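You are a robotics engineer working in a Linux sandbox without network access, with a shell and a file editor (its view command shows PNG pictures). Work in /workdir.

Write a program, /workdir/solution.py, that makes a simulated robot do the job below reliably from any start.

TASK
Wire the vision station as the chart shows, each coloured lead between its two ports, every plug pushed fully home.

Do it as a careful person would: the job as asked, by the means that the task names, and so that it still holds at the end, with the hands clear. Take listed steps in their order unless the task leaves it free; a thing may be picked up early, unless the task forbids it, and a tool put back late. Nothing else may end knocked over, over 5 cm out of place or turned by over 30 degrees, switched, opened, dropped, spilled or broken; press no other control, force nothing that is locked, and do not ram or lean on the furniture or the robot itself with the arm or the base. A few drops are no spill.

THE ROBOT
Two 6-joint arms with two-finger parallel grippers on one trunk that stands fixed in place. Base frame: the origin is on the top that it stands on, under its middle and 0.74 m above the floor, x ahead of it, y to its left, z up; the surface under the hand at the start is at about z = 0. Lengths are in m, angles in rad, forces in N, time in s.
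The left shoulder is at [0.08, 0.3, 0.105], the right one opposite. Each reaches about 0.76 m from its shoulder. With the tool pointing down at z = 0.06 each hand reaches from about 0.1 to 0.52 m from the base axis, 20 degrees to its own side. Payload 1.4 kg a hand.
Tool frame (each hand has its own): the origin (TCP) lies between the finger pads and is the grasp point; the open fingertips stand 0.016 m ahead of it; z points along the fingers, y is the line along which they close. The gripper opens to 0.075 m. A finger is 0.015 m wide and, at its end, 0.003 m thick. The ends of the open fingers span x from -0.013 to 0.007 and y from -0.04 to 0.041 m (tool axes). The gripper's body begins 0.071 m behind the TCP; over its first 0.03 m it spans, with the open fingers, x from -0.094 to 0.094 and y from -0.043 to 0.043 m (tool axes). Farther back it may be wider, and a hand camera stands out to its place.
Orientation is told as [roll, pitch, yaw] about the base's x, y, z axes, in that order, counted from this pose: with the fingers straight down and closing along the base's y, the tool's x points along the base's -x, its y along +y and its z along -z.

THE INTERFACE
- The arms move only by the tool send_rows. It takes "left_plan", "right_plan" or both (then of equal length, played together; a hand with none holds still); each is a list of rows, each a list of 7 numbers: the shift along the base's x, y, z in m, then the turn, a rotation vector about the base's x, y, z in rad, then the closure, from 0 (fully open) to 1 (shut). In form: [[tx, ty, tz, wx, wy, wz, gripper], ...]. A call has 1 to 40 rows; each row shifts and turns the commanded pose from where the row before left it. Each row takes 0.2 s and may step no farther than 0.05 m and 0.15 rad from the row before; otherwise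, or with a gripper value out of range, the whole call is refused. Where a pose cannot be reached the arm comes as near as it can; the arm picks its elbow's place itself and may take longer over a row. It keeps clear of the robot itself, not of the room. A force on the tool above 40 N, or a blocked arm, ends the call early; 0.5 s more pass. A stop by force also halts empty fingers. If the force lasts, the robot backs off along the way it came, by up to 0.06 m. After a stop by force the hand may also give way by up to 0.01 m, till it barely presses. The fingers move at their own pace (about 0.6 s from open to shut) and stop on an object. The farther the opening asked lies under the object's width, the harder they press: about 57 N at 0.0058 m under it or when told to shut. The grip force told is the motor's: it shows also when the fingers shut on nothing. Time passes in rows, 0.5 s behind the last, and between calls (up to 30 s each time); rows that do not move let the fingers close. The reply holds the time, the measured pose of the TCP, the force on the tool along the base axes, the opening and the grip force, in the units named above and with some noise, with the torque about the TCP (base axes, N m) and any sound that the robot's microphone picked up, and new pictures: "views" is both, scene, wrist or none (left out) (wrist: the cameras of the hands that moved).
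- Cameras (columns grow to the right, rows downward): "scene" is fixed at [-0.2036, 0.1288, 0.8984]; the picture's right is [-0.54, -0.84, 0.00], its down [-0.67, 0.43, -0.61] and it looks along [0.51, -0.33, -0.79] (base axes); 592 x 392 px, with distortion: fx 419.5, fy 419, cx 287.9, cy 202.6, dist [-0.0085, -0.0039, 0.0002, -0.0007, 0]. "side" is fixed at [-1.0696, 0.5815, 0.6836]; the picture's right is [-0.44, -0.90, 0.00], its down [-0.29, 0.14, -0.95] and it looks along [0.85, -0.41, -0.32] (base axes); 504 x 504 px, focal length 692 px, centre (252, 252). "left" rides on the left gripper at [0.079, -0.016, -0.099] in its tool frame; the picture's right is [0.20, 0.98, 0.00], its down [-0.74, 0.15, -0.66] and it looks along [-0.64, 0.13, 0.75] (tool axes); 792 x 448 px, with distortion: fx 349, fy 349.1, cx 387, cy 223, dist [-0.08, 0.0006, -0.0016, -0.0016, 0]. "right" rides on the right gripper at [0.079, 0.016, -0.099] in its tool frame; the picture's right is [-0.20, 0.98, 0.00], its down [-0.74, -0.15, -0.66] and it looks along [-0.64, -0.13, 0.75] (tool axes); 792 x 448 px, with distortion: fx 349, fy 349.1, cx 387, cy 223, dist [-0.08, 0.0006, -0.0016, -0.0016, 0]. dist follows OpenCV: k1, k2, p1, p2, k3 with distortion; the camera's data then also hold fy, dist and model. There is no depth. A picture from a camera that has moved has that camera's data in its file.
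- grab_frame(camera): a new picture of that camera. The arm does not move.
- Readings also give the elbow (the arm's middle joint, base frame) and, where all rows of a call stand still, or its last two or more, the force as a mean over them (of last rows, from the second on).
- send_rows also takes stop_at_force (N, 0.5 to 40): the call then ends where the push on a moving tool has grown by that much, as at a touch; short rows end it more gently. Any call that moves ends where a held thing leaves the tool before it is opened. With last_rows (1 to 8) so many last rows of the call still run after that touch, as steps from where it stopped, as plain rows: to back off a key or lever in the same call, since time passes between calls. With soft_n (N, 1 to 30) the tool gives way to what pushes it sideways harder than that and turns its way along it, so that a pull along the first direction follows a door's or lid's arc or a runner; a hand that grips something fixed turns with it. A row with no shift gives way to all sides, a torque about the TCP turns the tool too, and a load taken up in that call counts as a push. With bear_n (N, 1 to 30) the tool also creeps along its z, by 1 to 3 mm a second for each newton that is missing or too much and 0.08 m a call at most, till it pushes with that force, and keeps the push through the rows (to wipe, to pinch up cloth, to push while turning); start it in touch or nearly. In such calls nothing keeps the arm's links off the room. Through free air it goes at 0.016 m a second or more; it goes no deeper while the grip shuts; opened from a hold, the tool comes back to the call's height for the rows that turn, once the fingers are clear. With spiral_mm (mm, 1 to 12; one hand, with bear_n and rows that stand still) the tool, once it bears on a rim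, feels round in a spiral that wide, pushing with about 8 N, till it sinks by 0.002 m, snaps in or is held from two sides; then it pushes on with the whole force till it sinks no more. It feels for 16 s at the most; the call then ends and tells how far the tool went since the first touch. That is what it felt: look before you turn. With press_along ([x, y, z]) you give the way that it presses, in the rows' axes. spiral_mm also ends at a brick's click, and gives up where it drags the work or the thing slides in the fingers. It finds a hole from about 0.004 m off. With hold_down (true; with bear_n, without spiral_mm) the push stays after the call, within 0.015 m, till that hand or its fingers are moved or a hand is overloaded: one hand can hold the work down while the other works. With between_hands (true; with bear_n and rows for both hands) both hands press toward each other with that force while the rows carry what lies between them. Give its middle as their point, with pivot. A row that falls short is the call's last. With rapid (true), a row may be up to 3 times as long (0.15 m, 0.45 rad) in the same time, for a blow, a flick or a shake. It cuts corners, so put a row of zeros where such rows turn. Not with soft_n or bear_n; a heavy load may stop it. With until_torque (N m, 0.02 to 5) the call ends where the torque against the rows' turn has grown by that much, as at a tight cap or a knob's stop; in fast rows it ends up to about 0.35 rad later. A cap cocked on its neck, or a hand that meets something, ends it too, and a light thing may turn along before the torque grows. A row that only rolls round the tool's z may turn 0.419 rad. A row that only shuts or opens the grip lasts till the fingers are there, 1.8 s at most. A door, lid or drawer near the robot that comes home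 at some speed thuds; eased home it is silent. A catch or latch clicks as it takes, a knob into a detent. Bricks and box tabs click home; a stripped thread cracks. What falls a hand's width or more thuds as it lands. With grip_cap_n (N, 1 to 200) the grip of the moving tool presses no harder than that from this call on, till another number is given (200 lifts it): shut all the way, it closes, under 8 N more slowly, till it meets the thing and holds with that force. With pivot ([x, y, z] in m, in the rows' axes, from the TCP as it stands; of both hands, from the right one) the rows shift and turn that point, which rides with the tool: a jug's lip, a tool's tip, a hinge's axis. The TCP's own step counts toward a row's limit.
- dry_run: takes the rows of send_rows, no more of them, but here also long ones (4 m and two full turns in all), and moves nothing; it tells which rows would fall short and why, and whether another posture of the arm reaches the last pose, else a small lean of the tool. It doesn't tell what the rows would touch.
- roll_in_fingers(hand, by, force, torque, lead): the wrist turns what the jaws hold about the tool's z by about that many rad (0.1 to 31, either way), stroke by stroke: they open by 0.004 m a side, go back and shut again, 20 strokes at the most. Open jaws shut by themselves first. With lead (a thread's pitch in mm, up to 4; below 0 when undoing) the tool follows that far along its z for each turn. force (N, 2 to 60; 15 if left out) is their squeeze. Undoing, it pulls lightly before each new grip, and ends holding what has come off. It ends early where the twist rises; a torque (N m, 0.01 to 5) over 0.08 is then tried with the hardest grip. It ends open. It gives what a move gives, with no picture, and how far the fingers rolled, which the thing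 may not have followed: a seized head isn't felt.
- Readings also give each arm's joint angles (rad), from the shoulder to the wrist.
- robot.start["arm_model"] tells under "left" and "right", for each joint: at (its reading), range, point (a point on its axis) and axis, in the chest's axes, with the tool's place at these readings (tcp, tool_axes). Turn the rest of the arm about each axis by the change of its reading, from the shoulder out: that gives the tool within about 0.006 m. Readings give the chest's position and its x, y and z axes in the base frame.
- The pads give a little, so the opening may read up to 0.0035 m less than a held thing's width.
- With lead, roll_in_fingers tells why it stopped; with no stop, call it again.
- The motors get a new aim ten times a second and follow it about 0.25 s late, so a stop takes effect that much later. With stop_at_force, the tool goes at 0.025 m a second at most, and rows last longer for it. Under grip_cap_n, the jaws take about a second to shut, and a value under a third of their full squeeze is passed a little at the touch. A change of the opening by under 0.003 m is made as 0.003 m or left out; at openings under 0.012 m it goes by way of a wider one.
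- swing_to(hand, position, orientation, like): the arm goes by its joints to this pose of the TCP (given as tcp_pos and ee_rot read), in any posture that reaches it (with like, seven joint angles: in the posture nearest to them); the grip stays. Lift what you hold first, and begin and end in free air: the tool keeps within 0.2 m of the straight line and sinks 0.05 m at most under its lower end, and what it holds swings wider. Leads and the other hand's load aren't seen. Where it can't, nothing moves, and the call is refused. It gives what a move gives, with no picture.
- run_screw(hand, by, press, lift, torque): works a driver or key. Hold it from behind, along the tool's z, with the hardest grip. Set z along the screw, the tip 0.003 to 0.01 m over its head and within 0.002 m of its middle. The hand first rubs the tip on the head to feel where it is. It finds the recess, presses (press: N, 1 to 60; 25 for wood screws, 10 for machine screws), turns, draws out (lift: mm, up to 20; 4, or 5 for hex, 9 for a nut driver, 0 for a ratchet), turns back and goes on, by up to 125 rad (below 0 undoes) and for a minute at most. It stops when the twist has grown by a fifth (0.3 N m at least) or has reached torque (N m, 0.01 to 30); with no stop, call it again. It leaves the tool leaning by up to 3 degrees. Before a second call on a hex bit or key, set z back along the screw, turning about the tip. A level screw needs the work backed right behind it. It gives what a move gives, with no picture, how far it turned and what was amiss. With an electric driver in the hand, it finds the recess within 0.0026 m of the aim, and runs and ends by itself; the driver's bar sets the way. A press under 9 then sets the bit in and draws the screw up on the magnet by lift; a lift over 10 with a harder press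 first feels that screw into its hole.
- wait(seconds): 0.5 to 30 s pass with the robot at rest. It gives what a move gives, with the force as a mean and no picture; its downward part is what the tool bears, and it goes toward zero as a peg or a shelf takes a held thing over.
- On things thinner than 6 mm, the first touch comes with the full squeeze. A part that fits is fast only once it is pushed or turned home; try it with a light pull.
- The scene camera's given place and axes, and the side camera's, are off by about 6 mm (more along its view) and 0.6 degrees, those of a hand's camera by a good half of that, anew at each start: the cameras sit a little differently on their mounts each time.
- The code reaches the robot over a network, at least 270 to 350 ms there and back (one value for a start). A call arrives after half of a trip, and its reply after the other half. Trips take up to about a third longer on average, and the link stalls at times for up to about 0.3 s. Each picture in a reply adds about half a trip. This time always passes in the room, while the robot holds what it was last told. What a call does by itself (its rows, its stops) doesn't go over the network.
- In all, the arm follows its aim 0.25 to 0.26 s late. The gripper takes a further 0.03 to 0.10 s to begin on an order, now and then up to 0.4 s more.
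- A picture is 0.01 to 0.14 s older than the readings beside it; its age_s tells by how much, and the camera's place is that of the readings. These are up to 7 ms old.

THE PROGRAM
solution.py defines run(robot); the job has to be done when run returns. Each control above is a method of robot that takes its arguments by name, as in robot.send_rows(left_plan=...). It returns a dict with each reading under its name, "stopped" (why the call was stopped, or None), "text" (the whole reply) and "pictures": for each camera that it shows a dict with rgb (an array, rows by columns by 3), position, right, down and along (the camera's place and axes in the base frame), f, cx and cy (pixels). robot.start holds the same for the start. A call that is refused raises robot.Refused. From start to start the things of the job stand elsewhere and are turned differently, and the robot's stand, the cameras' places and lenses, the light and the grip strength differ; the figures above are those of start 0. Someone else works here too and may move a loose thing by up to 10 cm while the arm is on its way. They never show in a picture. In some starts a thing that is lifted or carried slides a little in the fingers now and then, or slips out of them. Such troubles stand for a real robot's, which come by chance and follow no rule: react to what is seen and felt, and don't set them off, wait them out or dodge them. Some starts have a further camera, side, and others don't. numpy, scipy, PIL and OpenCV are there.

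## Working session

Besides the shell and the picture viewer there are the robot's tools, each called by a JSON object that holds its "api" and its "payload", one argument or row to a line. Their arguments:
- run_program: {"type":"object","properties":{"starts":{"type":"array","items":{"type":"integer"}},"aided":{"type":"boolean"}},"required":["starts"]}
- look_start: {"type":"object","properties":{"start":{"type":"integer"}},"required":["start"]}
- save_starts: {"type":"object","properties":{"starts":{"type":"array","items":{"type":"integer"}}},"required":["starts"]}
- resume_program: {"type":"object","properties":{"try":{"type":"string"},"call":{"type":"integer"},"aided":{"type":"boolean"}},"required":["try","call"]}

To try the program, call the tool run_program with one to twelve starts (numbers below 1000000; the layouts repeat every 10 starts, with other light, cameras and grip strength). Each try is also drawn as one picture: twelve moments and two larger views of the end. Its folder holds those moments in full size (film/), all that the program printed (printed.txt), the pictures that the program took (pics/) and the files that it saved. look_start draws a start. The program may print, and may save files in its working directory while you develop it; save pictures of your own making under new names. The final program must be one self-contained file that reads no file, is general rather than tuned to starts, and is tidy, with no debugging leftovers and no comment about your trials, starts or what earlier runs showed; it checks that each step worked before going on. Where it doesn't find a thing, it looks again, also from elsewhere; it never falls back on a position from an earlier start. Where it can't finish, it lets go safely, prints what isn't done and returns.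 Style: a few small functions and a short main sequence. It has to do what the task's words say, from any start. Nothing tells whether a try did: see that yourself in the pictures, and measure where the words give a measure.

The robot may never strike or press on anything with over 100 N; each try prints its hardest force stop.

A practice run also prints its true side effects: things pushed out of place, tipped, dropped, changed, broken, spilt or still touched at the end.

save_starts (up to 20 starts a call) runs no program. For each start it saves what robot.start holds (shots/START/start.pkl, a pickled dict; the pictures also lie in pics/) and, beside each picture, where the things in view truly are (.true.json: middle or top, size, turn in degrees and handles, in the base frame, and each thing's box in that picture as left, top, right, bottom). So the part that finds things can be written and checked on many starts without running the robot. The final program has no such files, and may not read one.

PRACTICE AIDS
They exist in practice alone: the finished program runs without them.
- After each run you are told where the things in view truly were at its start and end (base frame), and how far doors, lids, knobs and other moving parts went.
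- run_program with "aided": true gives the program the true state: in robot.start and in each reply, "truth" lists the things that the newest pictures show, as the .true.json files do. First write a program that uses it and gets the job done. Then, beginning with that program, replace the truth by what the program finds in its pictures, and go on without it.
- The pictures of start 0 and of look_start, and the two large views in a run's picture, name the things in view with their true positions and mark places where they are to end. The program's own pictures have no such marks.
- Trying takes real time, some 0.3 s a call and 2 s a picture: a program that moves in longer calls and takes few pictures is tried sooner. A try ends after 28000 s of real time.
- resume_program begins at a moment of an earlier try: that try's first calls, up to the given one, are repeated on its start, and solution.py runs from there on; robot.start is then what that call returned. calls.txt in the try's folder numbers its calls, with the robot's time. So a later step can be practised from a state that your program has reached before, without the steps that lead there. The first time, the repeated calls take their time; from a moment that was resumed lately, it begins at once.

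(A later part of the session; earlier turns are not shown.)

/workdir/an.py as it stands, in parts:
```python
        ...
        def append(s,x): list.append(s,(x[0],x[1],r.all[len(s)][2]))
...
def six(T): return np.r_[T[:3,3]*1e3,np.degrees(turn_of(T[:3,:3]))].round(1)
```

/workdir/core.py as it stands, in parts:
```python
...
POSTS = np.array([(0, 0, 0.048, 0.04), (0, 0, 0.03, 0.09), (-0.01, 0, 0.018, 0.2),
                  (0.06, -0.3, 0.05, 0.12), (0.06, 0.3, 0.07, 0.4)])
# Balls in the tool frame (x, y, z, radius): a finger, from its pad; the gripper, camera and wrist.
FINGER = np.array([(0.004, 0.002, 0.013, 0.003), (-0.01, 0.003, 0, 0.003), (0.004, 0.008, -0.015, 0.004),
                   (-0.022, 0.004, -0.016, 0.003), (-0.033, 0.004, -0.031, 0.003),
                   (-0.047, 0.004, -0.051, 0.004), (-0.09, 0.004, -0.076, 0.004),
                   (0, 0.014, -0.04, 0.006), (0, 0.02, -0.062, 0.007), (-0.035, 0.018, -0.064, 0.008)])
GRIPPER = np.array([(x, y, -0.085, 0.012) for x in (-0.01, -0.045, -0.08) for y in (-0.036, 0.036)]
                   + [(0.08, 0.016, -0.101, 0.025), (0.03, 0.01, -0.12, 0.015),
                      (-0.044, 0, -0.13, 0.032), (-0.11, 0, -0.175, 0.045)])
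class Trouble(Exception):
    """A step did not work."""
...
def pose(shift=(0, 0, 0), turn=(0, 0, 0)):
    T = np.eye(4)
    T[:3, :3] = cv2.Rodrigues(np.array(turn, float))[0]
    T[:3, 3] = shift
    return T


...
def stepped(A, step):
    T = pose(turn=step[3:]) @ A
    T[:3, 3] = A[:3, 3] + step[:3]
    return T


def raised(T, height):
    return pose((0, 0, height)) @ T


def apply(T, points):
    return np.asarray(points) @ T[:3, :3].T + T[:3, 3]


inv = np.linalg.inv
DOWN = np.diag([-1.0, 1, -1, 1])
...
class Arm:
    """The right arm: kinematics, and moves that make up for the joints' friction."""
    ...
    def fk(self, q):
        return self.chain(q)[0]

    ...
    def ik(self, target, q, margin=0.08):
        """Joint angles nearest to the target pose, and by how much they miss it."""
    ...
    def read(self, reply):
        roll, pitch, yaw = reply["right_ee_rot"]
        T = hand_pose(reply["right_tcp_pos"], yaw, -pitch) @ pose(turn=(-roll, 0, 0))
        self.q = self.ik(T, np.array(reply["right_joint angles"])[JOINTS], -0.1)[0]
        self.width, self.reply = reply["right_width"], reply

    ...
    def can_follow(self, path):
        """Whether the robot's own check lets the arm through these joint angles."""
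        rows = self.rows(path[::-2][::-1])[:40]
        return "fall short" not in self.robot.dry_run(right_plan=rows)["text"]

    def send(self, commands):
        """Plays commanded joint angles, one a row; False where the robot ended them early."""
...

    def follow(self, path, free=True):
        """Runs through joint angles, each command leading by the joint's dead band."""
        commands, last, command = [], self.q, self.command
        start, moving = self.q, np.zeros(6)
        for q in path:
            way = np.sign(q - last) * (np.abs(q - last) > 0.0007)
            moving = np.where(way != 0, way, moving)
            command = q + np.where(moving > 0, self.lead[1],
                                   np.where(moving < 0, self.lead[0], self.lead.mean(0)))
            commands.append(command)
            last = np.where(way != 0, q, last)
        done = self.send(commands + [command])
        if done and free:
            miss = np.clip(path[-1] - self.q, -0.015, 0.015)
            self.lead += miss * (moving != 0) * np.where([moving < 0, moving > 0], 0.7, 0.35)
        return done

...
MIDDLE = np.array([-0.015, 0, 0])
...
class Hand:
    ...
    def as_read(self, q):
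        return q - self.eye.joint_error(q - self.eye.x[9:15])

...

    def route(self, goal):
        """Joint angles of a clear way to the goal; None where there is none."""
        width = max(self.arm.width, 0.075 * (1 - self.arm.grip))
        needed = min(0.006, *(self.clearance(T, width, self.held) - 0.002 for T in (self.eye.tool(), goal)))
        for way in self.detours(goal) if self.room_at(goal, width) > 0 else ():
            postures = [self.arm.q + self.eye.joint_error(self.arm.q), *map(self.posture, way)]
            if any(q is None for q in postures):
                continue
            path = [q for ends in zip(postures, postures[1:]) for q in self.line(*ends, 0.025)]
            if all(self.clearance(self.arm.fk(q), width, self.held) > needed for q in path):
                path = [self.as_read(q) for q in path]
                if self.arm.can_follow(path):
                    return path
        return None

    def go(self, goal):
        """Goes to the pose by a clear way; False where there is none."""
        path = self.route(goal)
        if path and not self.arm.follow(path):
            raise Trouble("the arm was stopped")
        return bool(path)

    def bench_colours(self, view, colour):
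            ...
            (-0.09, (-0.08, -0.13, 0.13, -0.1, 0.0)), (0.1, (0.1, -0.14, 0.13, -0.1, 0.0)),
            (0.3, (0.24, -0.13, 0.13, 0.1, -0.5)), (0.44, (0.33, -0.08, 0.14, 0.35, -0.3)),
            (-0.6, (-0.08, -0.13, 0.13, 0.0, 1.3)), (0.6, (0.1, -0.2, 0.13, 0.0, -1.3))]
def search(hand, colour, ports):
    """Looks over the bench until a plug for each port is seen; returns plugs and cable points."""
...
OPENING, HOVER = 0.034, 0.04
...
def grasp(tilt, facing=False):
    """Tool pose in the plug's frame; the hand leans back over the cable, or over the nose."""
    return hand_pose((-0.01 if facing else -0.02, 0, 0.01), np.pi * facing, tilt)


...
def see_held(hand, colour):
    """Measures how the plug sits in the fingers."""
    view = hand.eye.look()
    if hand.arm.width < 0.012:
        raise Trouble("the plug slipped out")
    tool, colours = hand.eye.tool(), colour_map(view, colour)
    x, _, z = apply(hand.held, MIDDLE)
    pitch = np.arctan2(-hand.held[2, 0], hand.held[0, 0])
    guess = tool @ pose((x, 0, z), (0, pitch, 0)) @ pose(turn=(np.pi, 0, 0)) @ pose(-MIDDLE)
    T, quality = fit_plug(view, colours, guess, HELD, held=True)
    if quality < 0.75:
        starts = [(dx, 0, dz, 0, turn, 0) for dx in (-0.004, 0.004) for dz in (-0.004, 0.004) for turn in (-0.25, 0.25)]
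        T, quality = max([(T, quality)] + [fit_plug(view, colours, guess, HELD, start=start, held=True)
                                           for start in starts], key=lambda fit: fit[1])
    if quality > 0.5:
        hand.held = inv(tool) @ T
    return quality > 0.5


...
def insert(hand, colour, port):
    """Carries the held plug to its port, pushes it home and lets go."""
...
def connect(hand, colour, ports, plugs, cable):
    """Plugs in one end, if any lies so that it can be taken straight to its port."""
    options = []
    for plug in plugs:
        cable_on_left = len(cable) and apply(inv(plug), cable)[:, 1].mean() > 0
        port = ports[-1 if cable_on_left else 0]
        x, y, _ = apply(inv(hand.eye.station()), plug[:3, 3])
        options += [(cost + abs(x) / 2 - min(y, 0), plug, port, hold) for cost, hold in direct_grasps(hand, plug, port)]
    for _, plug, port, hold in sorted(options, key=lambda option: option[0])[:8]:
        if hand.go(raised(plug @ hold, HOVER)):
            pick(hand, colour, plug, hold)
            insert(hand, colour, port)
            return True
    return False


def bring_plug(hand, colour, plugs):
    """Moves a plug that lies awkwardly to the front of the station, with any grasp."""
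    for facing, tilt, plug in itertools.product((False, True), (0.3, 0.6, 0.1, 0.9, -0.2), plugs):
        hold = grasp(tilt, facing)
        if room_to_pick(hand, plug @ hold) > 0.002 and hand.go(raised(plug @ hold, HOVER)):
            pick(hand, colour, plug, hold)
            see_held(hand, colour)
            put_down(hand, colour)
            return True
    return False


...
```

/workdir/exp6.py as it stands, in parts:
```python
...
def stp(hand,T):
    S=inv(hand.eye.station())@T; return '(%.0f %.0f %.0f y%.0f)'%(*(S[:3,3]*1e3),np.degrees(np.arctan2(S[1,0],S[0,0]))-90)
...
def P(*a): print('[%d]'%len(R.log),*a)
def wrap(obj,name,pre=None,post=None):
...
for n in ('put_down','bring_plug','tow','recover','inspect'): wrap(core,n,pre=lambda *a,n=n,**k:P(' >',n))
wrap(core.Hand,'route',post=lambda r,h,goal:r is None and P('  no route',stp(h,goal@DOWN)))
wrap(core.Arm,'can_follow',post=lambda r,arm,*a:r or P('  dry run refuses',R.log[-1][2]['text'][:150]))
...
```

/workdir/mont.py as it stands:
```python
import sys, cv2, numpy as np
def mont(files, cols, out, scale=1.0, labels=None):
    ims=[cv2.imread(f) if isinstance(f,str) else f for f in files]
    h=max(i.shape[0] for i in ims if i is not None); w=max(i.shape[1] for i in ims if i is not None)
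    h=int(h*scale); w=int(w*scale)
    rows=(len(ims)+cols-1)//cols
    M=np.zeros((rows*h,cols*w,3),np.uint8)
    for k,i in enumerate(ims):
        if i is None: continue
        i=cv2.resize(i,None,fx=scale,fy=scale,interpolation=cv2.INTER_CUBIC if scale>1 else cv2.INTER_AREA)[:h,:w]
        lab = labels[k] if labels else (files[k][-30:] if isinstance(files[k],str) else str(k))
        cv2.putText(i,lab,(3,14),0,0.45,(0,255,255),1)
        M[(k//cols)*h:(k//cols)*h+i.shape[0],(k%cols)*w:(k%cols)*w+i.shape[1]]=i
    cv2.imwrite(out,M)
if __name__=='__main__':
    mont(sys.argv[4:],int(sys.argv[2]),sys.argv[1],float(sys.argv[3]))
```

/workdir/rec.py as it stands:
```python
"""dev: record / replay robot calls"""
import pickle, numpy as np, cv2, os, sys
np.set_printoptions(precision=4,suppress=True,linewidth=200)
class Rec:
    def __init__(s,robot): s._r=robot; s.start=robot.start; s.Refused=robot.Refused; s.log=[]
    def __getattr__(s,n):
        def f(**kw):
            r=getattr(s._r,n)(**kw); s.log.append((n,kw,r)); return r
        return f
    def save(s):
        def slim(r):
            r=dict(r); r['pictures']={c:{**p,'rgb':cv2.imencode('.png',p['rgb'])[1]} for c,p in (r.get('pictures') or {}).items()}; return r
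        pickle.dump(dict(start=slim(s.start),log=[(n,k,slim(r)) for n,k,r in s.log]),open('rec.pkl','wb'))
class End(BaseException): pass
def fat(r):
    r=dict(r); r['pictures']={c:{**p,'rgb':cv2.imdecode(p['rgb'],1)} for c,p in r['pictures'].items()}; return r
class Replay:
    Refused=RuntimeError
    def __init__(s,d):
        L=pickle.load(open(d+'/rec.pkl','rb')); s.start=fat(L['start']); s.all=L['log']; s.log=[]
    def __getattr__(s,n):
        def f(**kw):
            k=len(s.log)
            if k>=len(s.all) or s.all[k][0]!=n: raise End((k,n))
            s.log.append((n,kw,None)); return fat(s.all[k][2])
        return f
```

```bash
cd /workdir && python3 tmp/maps.py && grep "dry run refuses" runs/010_start0/printed.txt | sed 's/.*row [0-9]*: //' | cut -c1-60 | sed 's/short by.*//' | sort | uniq -c; python3 - <<'E'
import pickle
L=pickle.load(open('runs/010_start0/rec.pkl','rb'))
n=0
for i,(a,k,r) in enumerate(L['log']):
    if a=='dry_run' and 'fall short' in r['text'] and n<3:
        print(i,r['text'][:700]); print({x:r[x] for x in r if x!='text'}); n+=1
print(len(L['log']))
print(L['start']['arm_model']['left'])
E
```

```text
    205 the arm would meet the other arm; 
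295 right hand would fall short: row 14 (row 14: the arm would meet the other arm; short by 0.009 m and 0.052 rad; no clear posture reaches the last pose from here; it does with the tool turned by [0.14, 0.192, 0.105] rad about the base axes)
{'stopped': None, 'right hand would fall short': 'row 14 (row 14: the arm would meet the other arm; short by 0.009 m and 0.052 rad; no clear posture reaches the last pose from here; it does with the tool turned by [0.14, 0.192, 0.105] rad about the base axes)', 'truth': [{'name': 'green lead', 'centre': [0.185, -0.11, 0.004], 'corners': [[0.214, -0.18, 0.004], [0.262, -0.181, 0.008], [0.198, -0.01, 0.008], [0.159, -0.044, 0.003]], 'top_z': 0.008}, {'name': 'green plug', 'centre': [0.287, -0.178, 0.008], 'size': [0.017, 0.016, 0.055], 'yaw': -84.0, 'tilt': 90, 'foot_top_z': [0.0, 0.016]}, {'name': 'green plug', 'centre': [0.22, 0.003, 0.008], 'size': [0.017, 0.016, 0.055], 'yaw': -61.0, 'tilt': 90, 'foot_top_z': [0.0, 0.016]}, {'name': 'red lead', 'centre': [0.1, 0.086, 0.004], 'corners': [[0.103, 0.021, 0.003], [0.159, 0.016, 0.008], [0.143, 0.167, 0.008], [0.086, 0.146, 0.003]], 'top_z': 0.008}, {'name': 'red plug', 'centre': [0.182, 0.02, 0.008], 'size': [0.017, 0.016, 0.052], 'yaw': -80.0, 'tilt': 90, 'foot_top_z': [0.0, 0.016]}, {'name': 'red plug', 'centre': [0.167, 0.169, 0.008], 'size': [0.017, 0.016, 0.052], 'yaw': -87.0, 'tilt': 90, 'foot_top_z': [0.0, 0.016]}, {'name': 'yellow lead', 'centre': [0.563, -0.522, 0.004], 'corners': [[0.501, -0.5, 0.003], [0.627, -0.548, 0.003], [0.657, -0.505, 0.008], [0.508, -0.445, 0.008]], 'top_z': 0.008}, {'name': 'yellow plug', 'centre': [0.517, -0.423, 0.008], 'size': [0.017, 0.016, 0.052], 'yaw': -22.0, 'tilt': 90, 'foot_top_z': [0.0, 0.016]}, {'name': 'yellow plug', 'centre': [0.665, -0.483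, 0.008], 'size': [0.017, 0.016, 0.052], 'yaw': -22.0, 'tilt': 90, 'foot_top_z': [0.0, 0.016]}, {'name': 'blue lead', 'centre': [0.406, -0.319, 0.004], 'corners': [[0.338, -0.296, 0.003], [0.474, -0.345, 0.003], [0.51, -0.307, 0.008], [0.337, -0.244, 0.008]], 'top_z': 0.008}, {'name': 'blue plug', 'centre': [0.341, -0.221, 0.008], 'size': [0.017, 0.016, 0.051], 'yaw': -10.0, 'tilt': 90, 'foot_top_z': [0.0, 0.016]}, {'name': 'blue plug', 'centre': [0.525, -0.289, 0.008], 'size': [0.017, 0.016, 0.051], 'yaw': -37.0, 'tilt': 90, 'foot_top_z': [0.0, 0.016]}, {'name': 'wiring chart', 'centre': [0.617, -0.042, 0.191], 'size': [0.42, 0.179, 0.381], 'yaw': -55.0, 'tilt': 0, 'foot_top_z': [0.0, 0.381]}, {'name': 'leaflet', 'centre': [0.821, 0.284, 0.133], 'size': [0.42, 0.193, 0.265], 'yaw': 135.0, 'tilt': 0, 'foot_top_z': [0.0, 0.265]}], 'pictures': {}}
296 right hand would fall short: row 15 (row 15: the arm would meet the other arm; short by 0.009 m and 0.052 rad; no clear posture reaches the last pose from here; it does with the tool turned by [0.14, 0.192, 0.105] rad about the base axes)
{'stopped': None, 'right hand would fall short': 'row 15 (row 15: the arm would meet the other arm; short by 0.009 m and 0.052 rad; no clear posture reaches the last pose from here; it does with the tool turned by [0.14, 0.192, 0.105] rad about the base axes)', 'truth': [{'name': 'green lead', 'centre': [0.185, -0.11, 0.004], 'corners': [[0.214, -0.18, 0.004], [0.262, -0.181, 0.008], [0.198, -0.01, 0.008], [0.159, -0.044, 0.003]], 'top_z': 0.008}, {'name': 'green plug', 'centre': [0.287, -0.178, 0.008], 'size': [0.017, 0.016, 0.055], 'yaw': -84.0, 'tilt': 90, 'foot_top_z': [0.0, 0.016]}, {'name': 'green plug', 'centre': [0.22, 0.003, 0.008], 'size': [0.017, 0.016, 0.055], 'yaw': -61.0, 'tilt':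 90, 'foot_top_z': [0.0, 0.016]}, {'name': 'red lead', 'centre': [0.1, 0.086, 0.004], 'corners': [[0.103, 0.021, 0.003], [0.159, 0.016, 0.008], [0.143, 0.167, 0.008], [0.086, 0.146, 0.003]], 'top_z': 0.008}, {'name': 'red plug', 'centre': [0.182, 0.02, 0.008], 'size': [0.017, 0.016, 0.052], 'yaw': -80.0, 'tilt': 90, 'foot_top_z': [0.0, 0.016]}, {'name': 'red plug', 'centre': [0.167, 0.169, 0.008], 'size': [0.017, 0.016, 0.052], 'yaw': -87.0, 'tilt': 90, 'foot_top_z': [0.0, 0.016]}, {'name': 'yellow lead', 'centre': [0.563, -0.522, 0.004], 'corners': [[0.501, -0.5, 0.003], [0.627, -0.548, 0.003], [0.657, -0.505, 0.008], [0.508, -0.445, 0.008]], 'top_z': 0.008}, {'name': 'yellow plug', 'centre': [0.517, -0.423, 0.008], 'size': [0.017, 0.016, 0.052], 'yaw': -22.0, 'tilt': 90, 'foot_top_z': [0.0, 0.016]}, {'name': 'yellow plug', 'centre': [0.665, -0.483, 0.008], 'size': [0.017, 0.016, 0.052], 'yaw': -22.0, 'tilt': 90, 'foot_top_z': [0.0, 0.016]}, {'name': 'blue lead', 'centre': [0.406, -0.319, 0.004], 'corners': [[0.338, -0.296, 0.003], [0.474, -0.345, 0.003], [0.51, -0.307, 0.008], [0.337, -0.244, 0.008]], 'top_z': 0.008}, {'name': 'blue plug', 'centre': [0.341, -0.221, 0.008], 'size': [0.017, 0.016, 0.051], 'yaw': -10.0, 'tilt': 90, 'foot_top_z': [0.0, 0.016]}, {'name': 'blue plug', 'centre': [0.525, -0.289, 0.008], 'size': [0.017, 0.016, 0.051], 'yaw': -37.0, 'tilt': 90, 'foot_top_z': [0.0, 0.016]}, {'name': 'wiring chart', 'centre': [0.617, -0.042, 0.191], 'size': [0.42, 0.179, 0.381], 'yaw': -55.0, 'tilt': 0, 'foot_top_z': [0.0, 0.381]}, {'name': 'leaflet', 'centre': [0.821, 0.284, 0.133], 'size': [0.42, 0.193, 0.265], 'yaw': 135.0, 'tilt': 0, 'foot_top_z': [0.0, 0.265]}], 'pictures': {}}
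297 right hand would fall short: row 14 (row 14: the arm would meet the other arm; short by 0.015 m and 0.052 rad; no clear posture reaches the last pose from here; it does with the tool turned by [0.14, 0.192, 0.105] rad about the base axes)
{'stopped': None, 'right hand would fall short': 'row 14 (row 14: the arm would meet the other arm; short by 0.015 m and 0.052 rad; no clear posture reaches the last pose from here; it does with the tool turned by [0.14, 0.192, 0.105] rad about the base axes)', 'truth': [{'name': 'green lead', 'centre': [0.185, -0.11, 0.004], 'corners': [[0.214, -0.18, 0.004], [0.262, -0.181, 0.008], [0.198, -0.01, 0.008], [0.159, -0.044, 0.003]], 'top_z': 0.008}, {'name': 'green plug', 'centre': [0.287, -0.178, 0.008], 'size': [0.017, 0.016, 0.055], 'yaw': -84.0, 'tilt': 90, 'foot_top_z': [0.0, 0.016]}, {'name': 'green plug', 'centre': [0.22, 0.003, 0.008], 'size': [0.017, 0.016, 0.055], 'yaw': -61.0, 'tilt': 90, 'foot_top_z': [0.0, 0.016]}, {'name': 'red lead', 'centre': [0.1, 0.086, 0.004], 'corners': [[0.103, 0.021, 0.003], [0.159, 0.016, 0.008], [0.143, 0.167, 0.008], [0.086, 0.146, 0.003]], 'top_z': 0.008}, {'name': 'red plug', 'centre': [0.182, 0.02, 0.008], 'size': [0.017, 0.016, 0.052], 'yaw': -80.0, 'tilt': 90, 'foot_top_z': [0.0, 0.016]}, {'name': 'red plug', 'centre': [0.167, 0.169, 0.008], 'size': [0.017, 0.016, 0.052], 'yaw': -87.0, 'tilt': 90, 'foot_top_z': [0.0, 0.016]}, {'name': 'yellow lead', 'centre': [0.563, -0.522, 0.004], 'corners': [[0.501, -0.5, 0.003], [0.627, -0.548, 0.003], [0.657, -0.505, 0.008], [0.508, -0.445, 0.008]], 'top_z': 0.008}, {'name': 'yellow plug', 'centre': [0.517, -0.423, 0.008], 'size': [0.017, 0.016, 0.052], 'yaw': -22.0, 'tilt': 90, 'foot_top_z': [0.0, 0.016]}, {'name': 'yellow plug', 'centre': [0.665, -0.483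, 0.008], 'size': [0.017, 0.016, 0.052], 'yaw': -22.0, 'tilt': 90, 'foot_top_z': [0.0, 0.016]}, {'name': 'blue lead', 'centre': [0.406, -0.319, 0.004], 'corners': [[0.338, -0.296, 0.003], [0.474, -0.345, 0.003], [0.51, -0.307, 0.008], [0.337, -0.244, 0.008]], 'top_z': 0.008}, {'name': 'blue plug', 'centre': [0.341, -0.221, 0.008], 'size': [0.017, 0.016, 0.051], 'yaw': -10.0, 'tilt': 90, 'foot_top_z': [0.0, 0.016]}, {'name': 'blue plug', 'centre': [0.525, -0.289, 0.008], 'size': [0.017, 0.016, 0.051], 'yaw': -37.0, 'tilt': 90, 'foot_top_z': [0.0, 0.016]}, {'name': 'wiring chart', 'centre': [0.617, -0.042, 0.191], 'size': [0.42, 0.179, 0.381], 'yaw': -55.0, 'tilt': 0, 'foot_top_z': [0.0, 0.381]}, {'name': 'leaflet', 'centre': [0.821, 0.284, 0.133], 'size': [0.42, 0.193, 0.265], 'yaw': 135.0, 'tilt': 0, 'foot_top_z': [0.0, 0.265]}], 'pictures': {}}
668
{'at': [0.01082, 0.43895, 0.0, 1.32924, 1.38387, 1.55788, 0.01169], 'range': [[-2.58309, 3.01942], [-1.53589, 2.05949], [0.0, 0.0], [0.03491, 3.05433], [-1.53589, 1.53589], [0.03491, 3.10669], [-2.05949, 2.05949]], 'point': [[0.06, 0.3, -0.0409], [0.08, 0.2998, 0.0], [0.08, 0.2998, 0.0], [0.1922, 0.2985, 0.239], [0.4442, 0.2958, 0.2498], [0.4829, 0.2954, 0.1754], [0.443, 0.2954, 0.1405]], 'axis': [[0.0, 0.0, -1.0], [0.0108, 0.9999, 0.0], [0.0, 0.0, 0.0], [0.0108, 0.9999, 0.0], [0.0108, 0.9999, 0.0], [0.9999, -0.0108, -0.0105], [0.0107, 0.0128, 0.9999]], 'slides': [False, False, False, False, False, False, False], 'tcp': [0.3976, 0.2937, 0.01], 'tool_axes': [[-0.9999, -0.0008, 0.0107], [-0.001, 0.9999, -0.0128], [-0.0107, -0.0128, -0.9999]]}
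```

View /workdir/tmp/m.png

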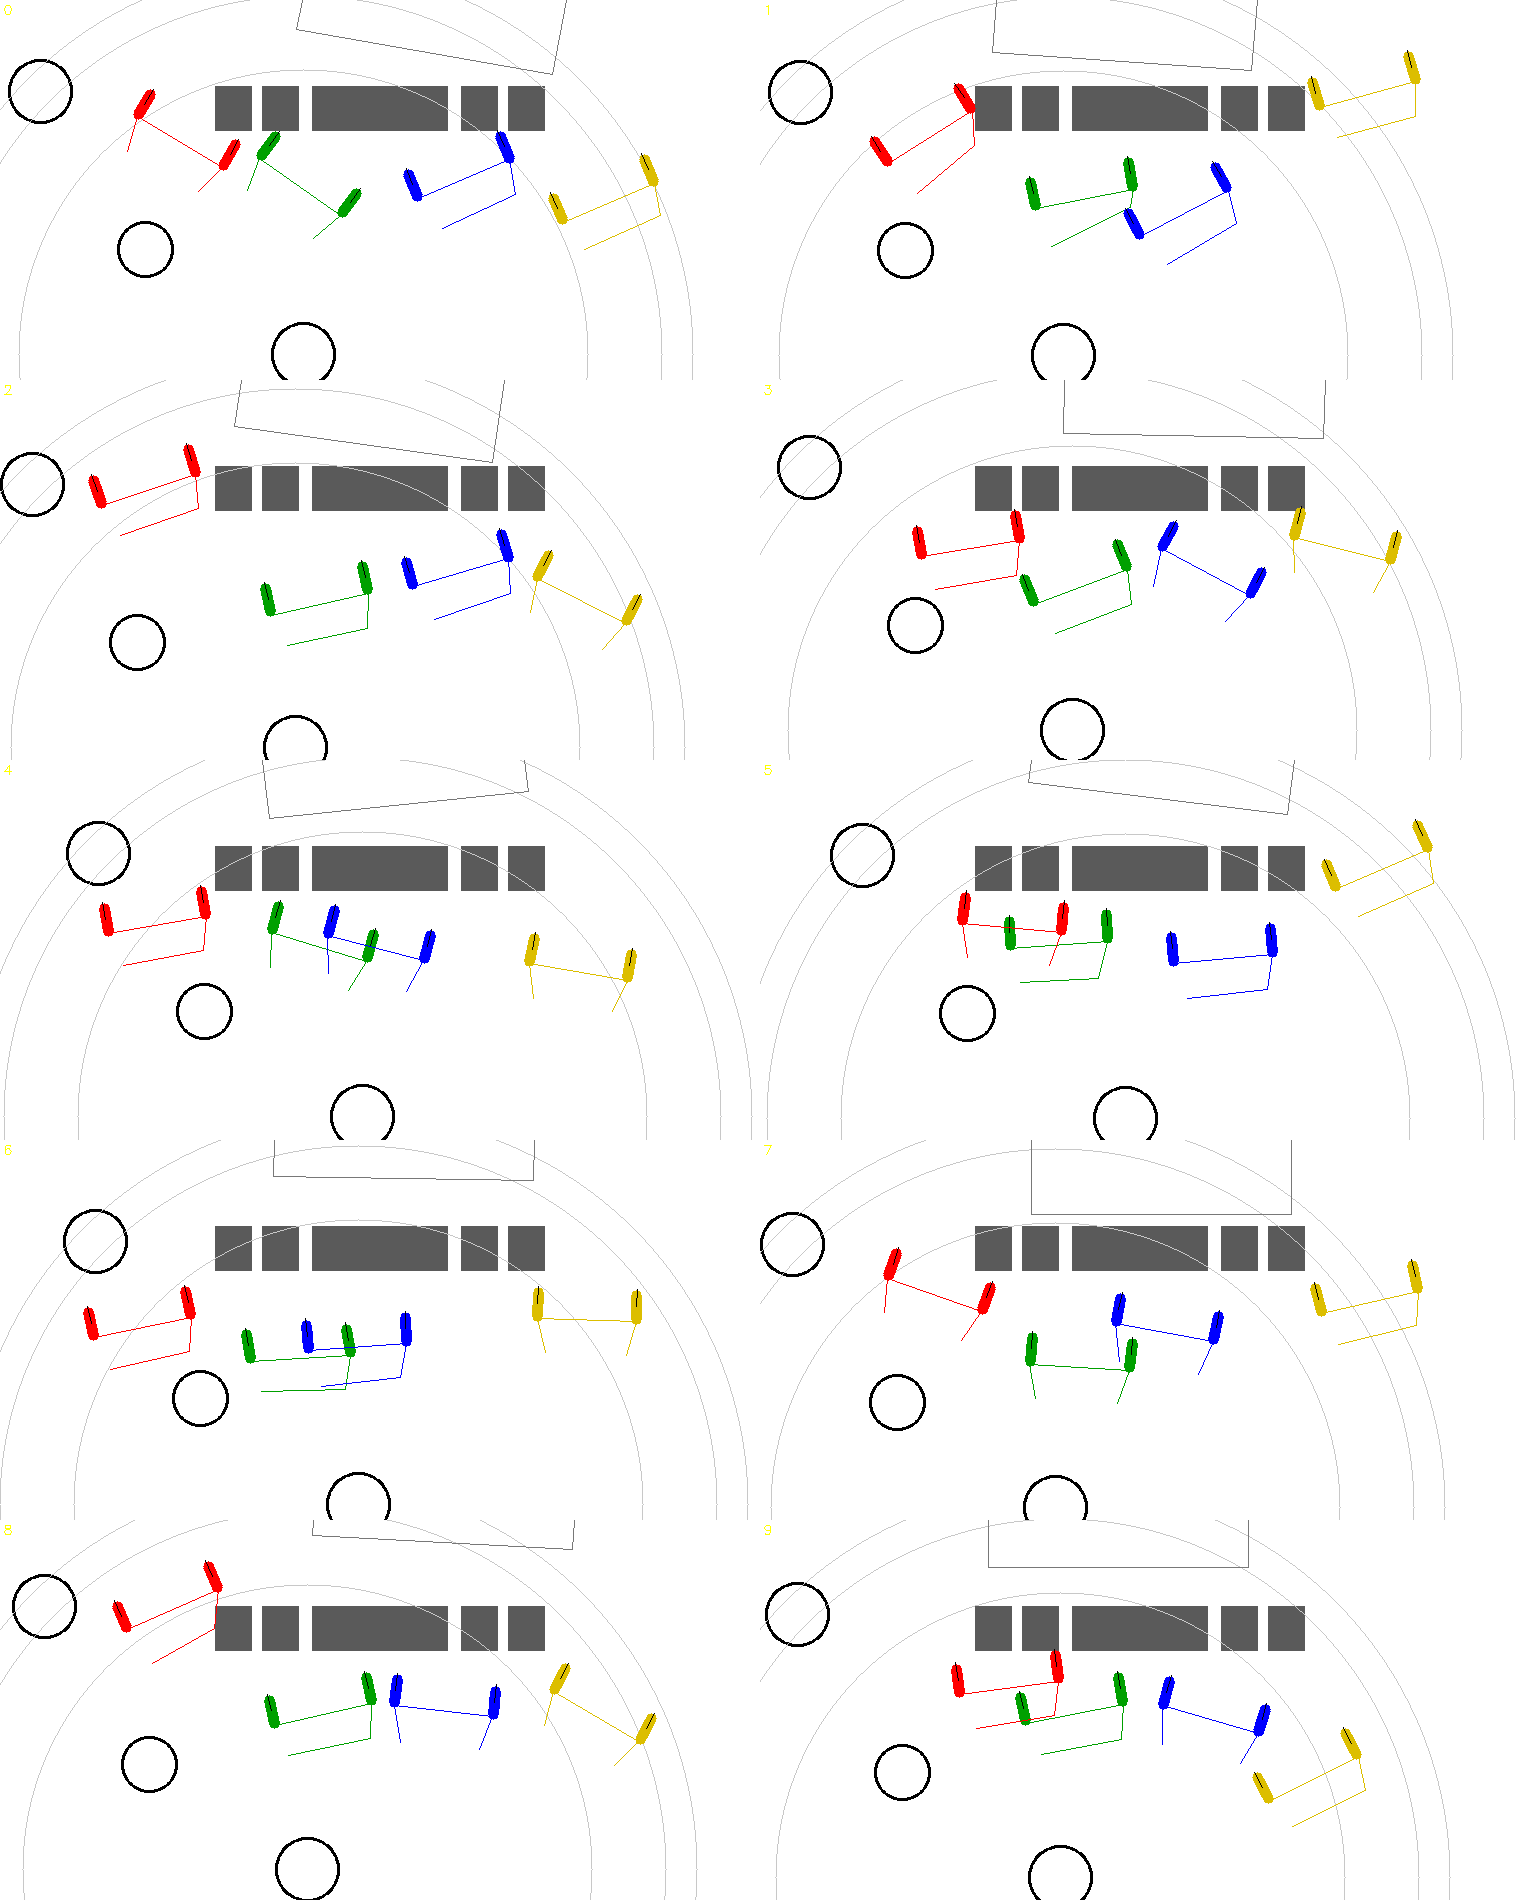

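```bash
cd /workdir && cat > tmp/a7.py <<'E'
import sys; sys.path.insert(0,'/workdir')
from an import *
import pickle,re
def poses(d):
    r=rec.Replay(d); arm=Arm(r); cmd=arm.fk(arm.q); out=[]
    for n,k,rep in r.all:
        if n not in('send_rows','dry_run') or 'right_plan' not in k: continue
        T=cmd; Ts=[]
        for row in k['right_plan']: T=stepped(T,np.array(row[:6])); Ts.append(T)
        w=0.075*(1-k['right_plan'][-1][6])
        if n=='dry_run':
            m=re.search(r'row (\d+): ([^;]*);',rep['text'])
            if m:
                i=int(m.group(1))-1; out+=[(T,w,None) for T in Ts[:i]]+[(Ts[i],w,m.group(2))]
            else: out+=[(T,w,None) for T in Ts]
        else:
            cmd=T
            if rep['stopped'] or 'out of reach' in rep['text']: arm.read(rep); cmd=arm.fk(arm.q)
    return arm,out
arm,out=poses('runs/010_start0')
def seg(p,a,b):
    a,b=np.array(a),np.array(b); t=np.clip((p-a)@(b-a)/((b-a)@(b-a)),0,1); return np.linalg.norm(p-a-t[:,None]*(b-a),axis=1)
rows=set()
for T,w,why in out:
    if T[1,3]<0.1: continue
    f=FINGER+(0,w/2,0,0); B=np.vstack([GRIPPER,f,f*(1,-1,1,1)]); p=apply(T,B[:,:3])
    d1=seg(p,(0.06,.3,0),(0.06,.3,.1))-B[:,3]; d2=seg(p,(0.08,.3,0.105),(0.192,.3,.344))-B[:,3]
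    rows.add((round(d1.min(),3),int(d1.argmin()),round(d2.min(),3),int(d2.argmin()),tuple(T[:3,3].round(2).tolist()),why and 'X'))
R=sorted(rows,key=lambda r:r[0])
print([ (float(r[0]),r[1],float(r[2]),r[3],r[5]) for r in R if r[0]<0.095][::3])
E
python3 tmp/a7.py | cut -c1-3500; grep -h "fall short" runs/008_start4/printed.txt runs/009_start4/printed.txt | cut -c1-200 | head -5; head -30 runs/009_start4/printed.txt | cut -c1-200
```

```text
[(0.087, 6, 0.08, 1, 'X'), (0.089, 6, 0.078, 1, 'X'), (0.09, 6, 0.078, 1, None), (0.09, 6, 0.078, 1, 'X'), (0.091, 6, 0.077, 1, 'X'), (0.093, 6, 0.079, 1, None)]
0.65 -0.02 right hand would fall short: row 1, 2 (row 1: the arm would meet the robot's body; short by 0.016 m and 0.0 rad; no clear posture reaches the last pose from here; it does with the tool turn
0.65 -0.03 right hand would fall short: row 1, 2 (row 1: the arm would meet the robot's body; short by 0.016 m and 0.0 rad; no clear posture reaches the last pose from here; it does with the tool turn
0.65 -0.04 right hand would fall short: row 1, 2 (row 1: the arm would meet the robot's body; short by 0.016 m and 0.0 rad; no clear posture reaches the last pose from here; it does with the tool turn
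0.65 -0.05 right hand would fall short: row 1, 2 (row 1: the arm would meet the robot's body; short by 0.016 m and 0.0 rad; no clear posture reaches the last pose from here; it does with the tool turn
0.65 -0.06 right hand would fall short: row 1, 2 (row 1: the arm would meet the robot's body; short by 0.016 m and 0.0 rad; no clear posture reaches the last pose from here; it does with the tool turn
(0.1, 0.04, 45) 20 the arm would meet the robot's 0.004 cam [0.052 0.052 0.04 ] r 0.074 tcp [ 0.127  0.103 -0.051]
(0.1, 0.04, 0) 22 the arm would meet the robot's 0.005 cam [0.07 0.   0.04] r 0.07 tcp [ 0.144  0.051 -0.051]
(0.1, 0.06, 45) 30 the arm would meet the robot's 0.003 cam [0.038 0.038 0.06 ] r 0.054 tcp [ 0.112  0.089 -0.031]
(0.1, 0.06, 0) 30 the arm would meet the robot's 0.003 cam [0.054 0.    0.06 ] r 0.054 tcp [ 0.128  0.051 -0.031]
(0.1, 0.08, 45) 30 the arm would meet the robot's 0.003 cam [0.038 0.038 0.08 ] r 0.054 tcp [ 0.112  0.089 -0.011]
(0.1, 0.08, 0) 31 the arm would meet the robot's 0.005 cam [0.052 0.    0.08 ] r 0.052 tcp [ 0.126  0.051 -0.011]
(0.1, 0.1, 45) 36 the arm would meet the robot's 0.005 cam [0.03 0.03 0.1 ] r 0.042 tcp [0.104 0.081 0.009]
(0.1, 0.1, 0) 39 the arm would meet the robot's 0.003 cam [0.036 0.    0.1  ] r 0.036 tcp [0.11  0.051 0.009]
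(0.1, 0.12, 45) every row is in reach
(0.1, 0.12, 0) every row is in reach
(0.1, 0.15, 45) every row is in reach
(0.1, 0.15, 0) every row is in reach
(0.1, 0.19, 45) every row is in reach
(0.1, 0.19, 0) every row is in reach
(0.4, 0.04, 45) 19 the arm would meet the robot's 0.003 cam [0.054 0.054 0.04 ] r 0.076 tcp [ 0.144  0.121 -0.021]
(0.4, 0.04, 0) 19 the arm would meet the robot's 0.003 cam [0.076 0.    0.04 ] r 0.076 tcp [ 0.167  0.067 -0.021]
(0.4, 0.06, 45) 30 the arm would meet the robot's 0.004 cam [0.038 0.038 0.06 ] r 0.054 tcp [ 0.129  0.105 -0.001]
(0.4, 0.06, 0) 30 the arm would meet the robot's 0.005 cam [0.054 0.    0.06 ] r 0.054 tcp [ 0.145  0.067 -0.001]
(0.4, 0.08, 45) 30 the arm would meet the robot's 0.004 cam [0.038 0.038 0.08 ] r 0.054 tcp [0.129 0.105 0.019]
(0.4, 0.08, 0) 30 the arm would meet the robot's 0.005 cam [0.054 0.    0.08 ] r 0.054 tcp [0.145 0.067 0.019]
(0.4, 0.1, 45) 32 the arm would meet the robot's 0.005 cam [0.035 0.035 0.1  ] r 0.05 tcp [0.126 0.103 0.039]
(0.4, 0.1, 0) 37 the arm would meet the robot's 0.004 cam [0.04 0.   0.1 ] r 0.04 tcp [0.131 0.067 0.039]
(0.4, 0.12, 45) 40 the arm would meet the robot's 0.004 cam [0.024 0.024 0.12 ] r 0.034 tcp [0.115 0.091 0.059]
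(0.4, 0.12, 0) every row is in reach
(0.4, 0.15, 45) every row is in reach
(0.4, 0.15, 0) every row is in reach
(0.4, 0.19, 45) every row is in reach
(0.4, 0.19, 0) every row is in reach
(0.7, 0.04, 45) 20 the arm would meet the robot's 0.004 cam [0.052 0.052 0.04 ] r 0.074 tcp [0.152 0.129 0.015]
(0.7, 0.04, 0) 19 the arm would meet the robot's 0.004 cam [0.076 0.    0.04 ] r 0.076 tcp [0.176 0.076 0.015]
```

```bash
cd /workdir && python3 - <<'E'
s=open('core.py').read()
def rep(a,b):
    global s
    assert s.count(a)==1,(s.count(a),a)
    s=s.replace(a,b)
rep("(0.06, 0.3, 0.07, 0.4)","(0.06, 0.3, 0.09, 0.4)")
rep("guess = tool @ pose((x, 0, z), (0, pitch, 0)) @ pose(turn=(np.pi, 0, 0)) @ pose(-MIDDLE)","guess = tool @ pose((x, 0, z), (0, pitch, 0)) @ pose(-MIDDLE)")
rep("rows = self.rows(path[::-2][::-1])[:40]","rows = self.rows(self.leading(path)[0][::-2][::-1])[:40]")
rep('''    def follow(self, path, free=True):
        """Runs through joint angles, each command leading by the joint's dead band."""
        commands, last, command = [], self.q, self.command
        start, moving = self.q, np.zeros(6)
        for q in path:
            way = np.sign(q - last) * (np.abs(q - last) > 0.0007)
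            moving = np.where(way != 0, way, moving)
            command = q + np.where(moving > 0, self.lead[1],
                                   np.where(moving < 0, self.lead[0], self.lead.mean(0)))
            commands.append(command)
            last = np.where(way != 0, q, last)
        done = self.send(commands + [command])
''','''    def leading(self, path):
        """Commands that lead the joints by their dead bands, and the way each joint last moves."""
        commands, last, moving = [], self.q, np.zeros(6)
        for q in path:
            way = np.sign(q - last) * (np.abs(q - last) > 0.0007)
            moving, last = np.where(way != 0, (way, q), (moving, last))
            commands.append(q + np.select([moving < 0, moving > 0], self.lead, self.lead.mean(0)))
        return commands, moving

    def follow(self, path, free=True):
        """Runs through joint angles; in free air it learns the dead bands from the miss."""
        commands, moving = self.leading(path)
        done = self.send(commands + commands[-1:])
''')
rep('''    def route(self, goal):
        """Joint angles of a clear way to the goal; None where there is none."""
''','''    def routes(self, goal):
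        """Joint angles of the ways to the goal that are clear of the room."""
''')
rep('''                path = [self.as_read(q) for q in path]
                if self.arm.can_follow(path):
                    return path
        return None

    def go(self, goal):
        """Goes to the pose by a clear way; False where there is none."""
        path = self.route(goal)
        if path and not self.arm.follow(path):
            raise Trouble("the arm was stopped")
        return bool(path)
''','''                yield [self.as_read(q) for q in path]

    def go(self, goal, onward=None):
        """Goes to the pose by a clear way; False where there is none, or none onward from there."""
        beyond = [] if onward is None else [self.as_read(self.arm.ik(onward, self.arm.q0)[0])]
        for path in itertools.islice(self.routes(goal), 3):
            if self.arm.can_follow(path + beyond):
                if not self.arm.follow(path):
                    raise Trouble("the arm was stopped")
                return True
        return False
''')
rep("if hand.go(raised(plug @ hold, HOVER)):","if hand.go(raised(plug @ hold, HOVER), plug @ hold):")
rep("and hand.go(raised(plug @ hold, HOVER)):","and hand.go(raised(plug @ hold, HOVER), plug @ hold):")
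rep("(0.3, (0.24, -0.13, 0.13, 0.1, -0.5))","(0.3, (0.24, -0.13, 0.12, 0.2, -0.5))")
open('core.py','w').write(s)
s=open('exp6.py').read()
rep("wrap(core.Hand,'route',post=lambda r,h,goal:r is None and P('  no route',stp(h,goal@DOWN)))","wrap(core.Hand,'go',post=lambda r,h,goal,*a:r or P('  no route',stp(h,goal@DOWN)))")
open('exp6.py','w').write(s)
E
python3 - <<'E'
import sys; sys.path.insert(0,'/workdir')
from an import *
print(six(inv(grasp(0.65))))
h=inv(grasp(.65)); print(h.round(2), np.arctan2(-h[2,0],h[0,0]))
h=inv(grasp(.3,True)); print(h.round(2), np.arctan2(-h[2,0],h[0,0]))
E
```

```text
[  -9.9    0.    20.1    0.  -142.8    0. ]
[[-0.8  -0.   -0.61 -0.01]
 [ 0.    1.    0.    0.  ]
 [ 0.61 -0.   -0.8   0.02]
 [ 0.    0.    0.    1.  ]] -2.491592653589793
[[ 0.96 -0.   -0.3   0.01]
 [-0.   -1.   -0.   -0.  ]
 [-0.3   0.   -0.96  0.01]
 [ 0.    0.    0.    1.  ]] 0.29999999999999993
```

```bash
cd /workdir && python3 - <<'E'
s=open('core.py').read()
a="guess = tool @ pose((x, 0, z), (0, pitch, 0)) @ pose(-MIDDLE)"
assert a in s
s=s.replace(a,"guess = tool @ pose((x, 0, z), (0, pitch, 0)) @ pose(-MIDDLE, (np.pi * (hand.held[1, 1] < 0), 0, 0))")
open('core.py','w').write(s)
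E
python3 -c "import exp6"
```

```text
(no output)
```

{"api": "run_program", "payload": {
  "starts": [0],
  "aided": true
}}

```text
start 0: the program ran to its end; ended at 1097 s after 738 calls; force stops 2, the hardest at 47 N; side effects: none; picture: runs/011_start0/film.png
truly, at the start (base frame, m): green lead middle [0.198, -0.113, 0.004]; green plug middle [0.287, -0.18, 0.008], turned -81.0 degrees; green plug middle [0.26, -0.022, 0.008], turned -81.0 degrees; red lead middle [0.113, 0.071, 0.004]; red plug middle [0.205, 0.012, 0.008], turned -75.0 degrees; red plug middle [0.165, 0.167, 0.008], turned -75.0 degrees; yellow lead middle [0.563, -0.522, 0.004]; yellow plug middle [0.517, -0.423, 0.008], turned -22.0 degrees; yellow plug middle [0.665, -0.483, 0.008], turned -22.0 degrees; blue lead middle [0.425, -0.33, 0.004]; blue plug middle [0.379, -0.231, 0.008], turned -22.0 degrees; blue plug middle [0.527, -0.292, 0.008], turned -22.0 degrees; wiring chart middle [0.617, -0.042, 0.191], turned -55.0 degrees; leaflet middle [0.821, 0.284, 0.133], turned 135.0 degrees
truly, at the end (base frame, m): green lead middle [0.28, -0.132, 0.031]; green plug middle [0.386, -0.127, 0.042], turned -45.0 degrees; green plug middle [0.285, -0.026, 0.042], turned -46.0 degrees; red lead middle [0.247, -0.087, 0.035]; red plug middle [0.361, -0.104, 0.042], turned -45.0 degrees; red plug middle [0.231, 0.026, 0.042], turned -46.0 degrees; yellow lead middle [0.45, -0.29, 0.036]; yellow plug middle [0.433, -0.176, 0.042], turned -45.0 degrees; yellow plug middle [0.563, -0.307, 0.042], turned -45.0 degrees; blue lead middle [0.401, -0.271, 0.015]; blue plug middle [0.383, -0.169, 0.008], turned -38.0 degrees; blue plug middle [0.51, -0.255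, 0.041], turned -43.0 degrees; wiring chart middle [0.617, -0.042, 0.191], turned -55.0 degrees; leaflet middle [0.821, 0.284, 0.133], turned 135.0 degrees
]       [-4.1 -3.2  0.9] F [-8.8 -1.2  3. ] 
[604]       [-0.1 -4.2  2.1] F [-12.2  -0.4  -1.7] 
[605]       [ 5.7 -4.8  3.5] F [-18.2  -0.7  -0.9] snap
[606]       [ 1.4 -2.3  0.6] F [ 1.3  0.1 -1.2] 
[606]   PUSH LIGHT True [ 1.4 -2.3  0.6]
[611] search yellow ['IN 1', 'SENSOR'] ['(279 -115 7 y24)', '(431 -52 6 y24)'] 321
[613]  pick (279 -115 7 y24) tilt 0.65
yellow lead: the fingers did not close on it
[621]  > recover
[626] search yellow ['IN 1', 'SENSOR'] ['(278 -112 10 y23)', '(431 -55 8 y23)'] 187
[628]  pick (278 -112 10 y23) tilt 0.65
[637]   width 0.0161
[637]  insert IN 1
[638]   held True [-0.8  0.7  1.   1.2 -1.7  0.4] seen 18
[641]   held True [ -1.9   0.6   3.6  -0.4 -17.6  -0.5] seen 22
yellow lead: the plug has slid in the fingers
[641]  > recover
[641]  > put_down
[652]   no route (330 -80 140 y-17)
[655] search yellow ['IN 1', 'SENSOR'] ['(251 -79 7 y19)', '(137 -79 8 y-9)'] 634
[657]  pick (137 -79 8 y-9) tilt 0.65
[665]   width 0.0161
[665]  insert IN 1
[666]   held True [-3.3  0.7 -1.4 -0.3  2.1 -0.2] seen 20
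[669]   held True [-2.   0.8 -1.7  0.7  1.3  0.3] seen 23
[671]   held True [-2.9  0.9 -1.3  1.2  1.1  0.3] seen 20
[676]   aimed [-7.1  0.6  0.5]
[677]       [-6.6 -0.2  0.3] F [-2.9  0.3  0.1] 
[678]       [-5.  -0.1  1.3] F [-7.5  1.8 -0.4] 
[679]       [-1.4  0.7  2.1] F [-9.9  0.1 -1. ] 
[680]       [0.8 0.9 3. ] F [-17.    0.   -2.2] 
[681]       [6.3 1.  3.7] F [-18.9  -0.8  -2.4] snap
[682]       [ 0.5 -0.6 -0. ] F [-2.   1.3  3.6] 
[682]   PUSH IN 1 True [ 0.5 -0.6 -0. ]
[687] search yellow ['SENSOR'] ['(257 -73 8 y-36)'] 118
[689]  pick (257 -73 8 y-36) tilt 0.65
[696]   width 0.0161
[696]  insert SENSOR
[697]   held True [-1.3  0.6 -2.3  0.2 -0.4  0.3] seen 7
[700]   held False [-1.3  0.6 -2.3  0.2 -0.4  0.3] seen 7
[702]   held False [-1.3  0.6 -2.3  0.2 -0.4  0.3] seen 7
[707]   aimed [-7.8  0.2 -2.2]
[708]       [-7.2  0.  -1.7] F [-4.7 -0.   3.6] 
[709]       [-5.9  0.9 -1.5] F [-6.3  0.1  2.2] 
[710]       [-4.1  2.  -0.7] F [-14.4   0.    3.4] 
[711]       [-1.9  2.6 -0.1] F [-20.4   1.2   4.2] 
[712]       [7.9 3.3 3.1] F [-22.7  -0.3   1.1] snap
[713]       [ 1.1 -0.2  0.2] F [ 1.3 -1.3  2.7] 
[713]   PUSH SENSOR True [ 1.1 -0.2  0.2]
[715]  > inspect
LAN -0.0006533297817706563
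CAMERA 0.0003032299742290745
BEACON 0.0014301854752999943
OUT 2 -0.00024652014006568135
LIGHT -0.00010856910045869972
IN 1 0.00014325419219268776
SENSOR None
seated {'IN 1', 'BEACON', 'LAN', 'CAMERA', 'OUT 2', 'SENSOR', 'LIGHT'}
cpu 29
```

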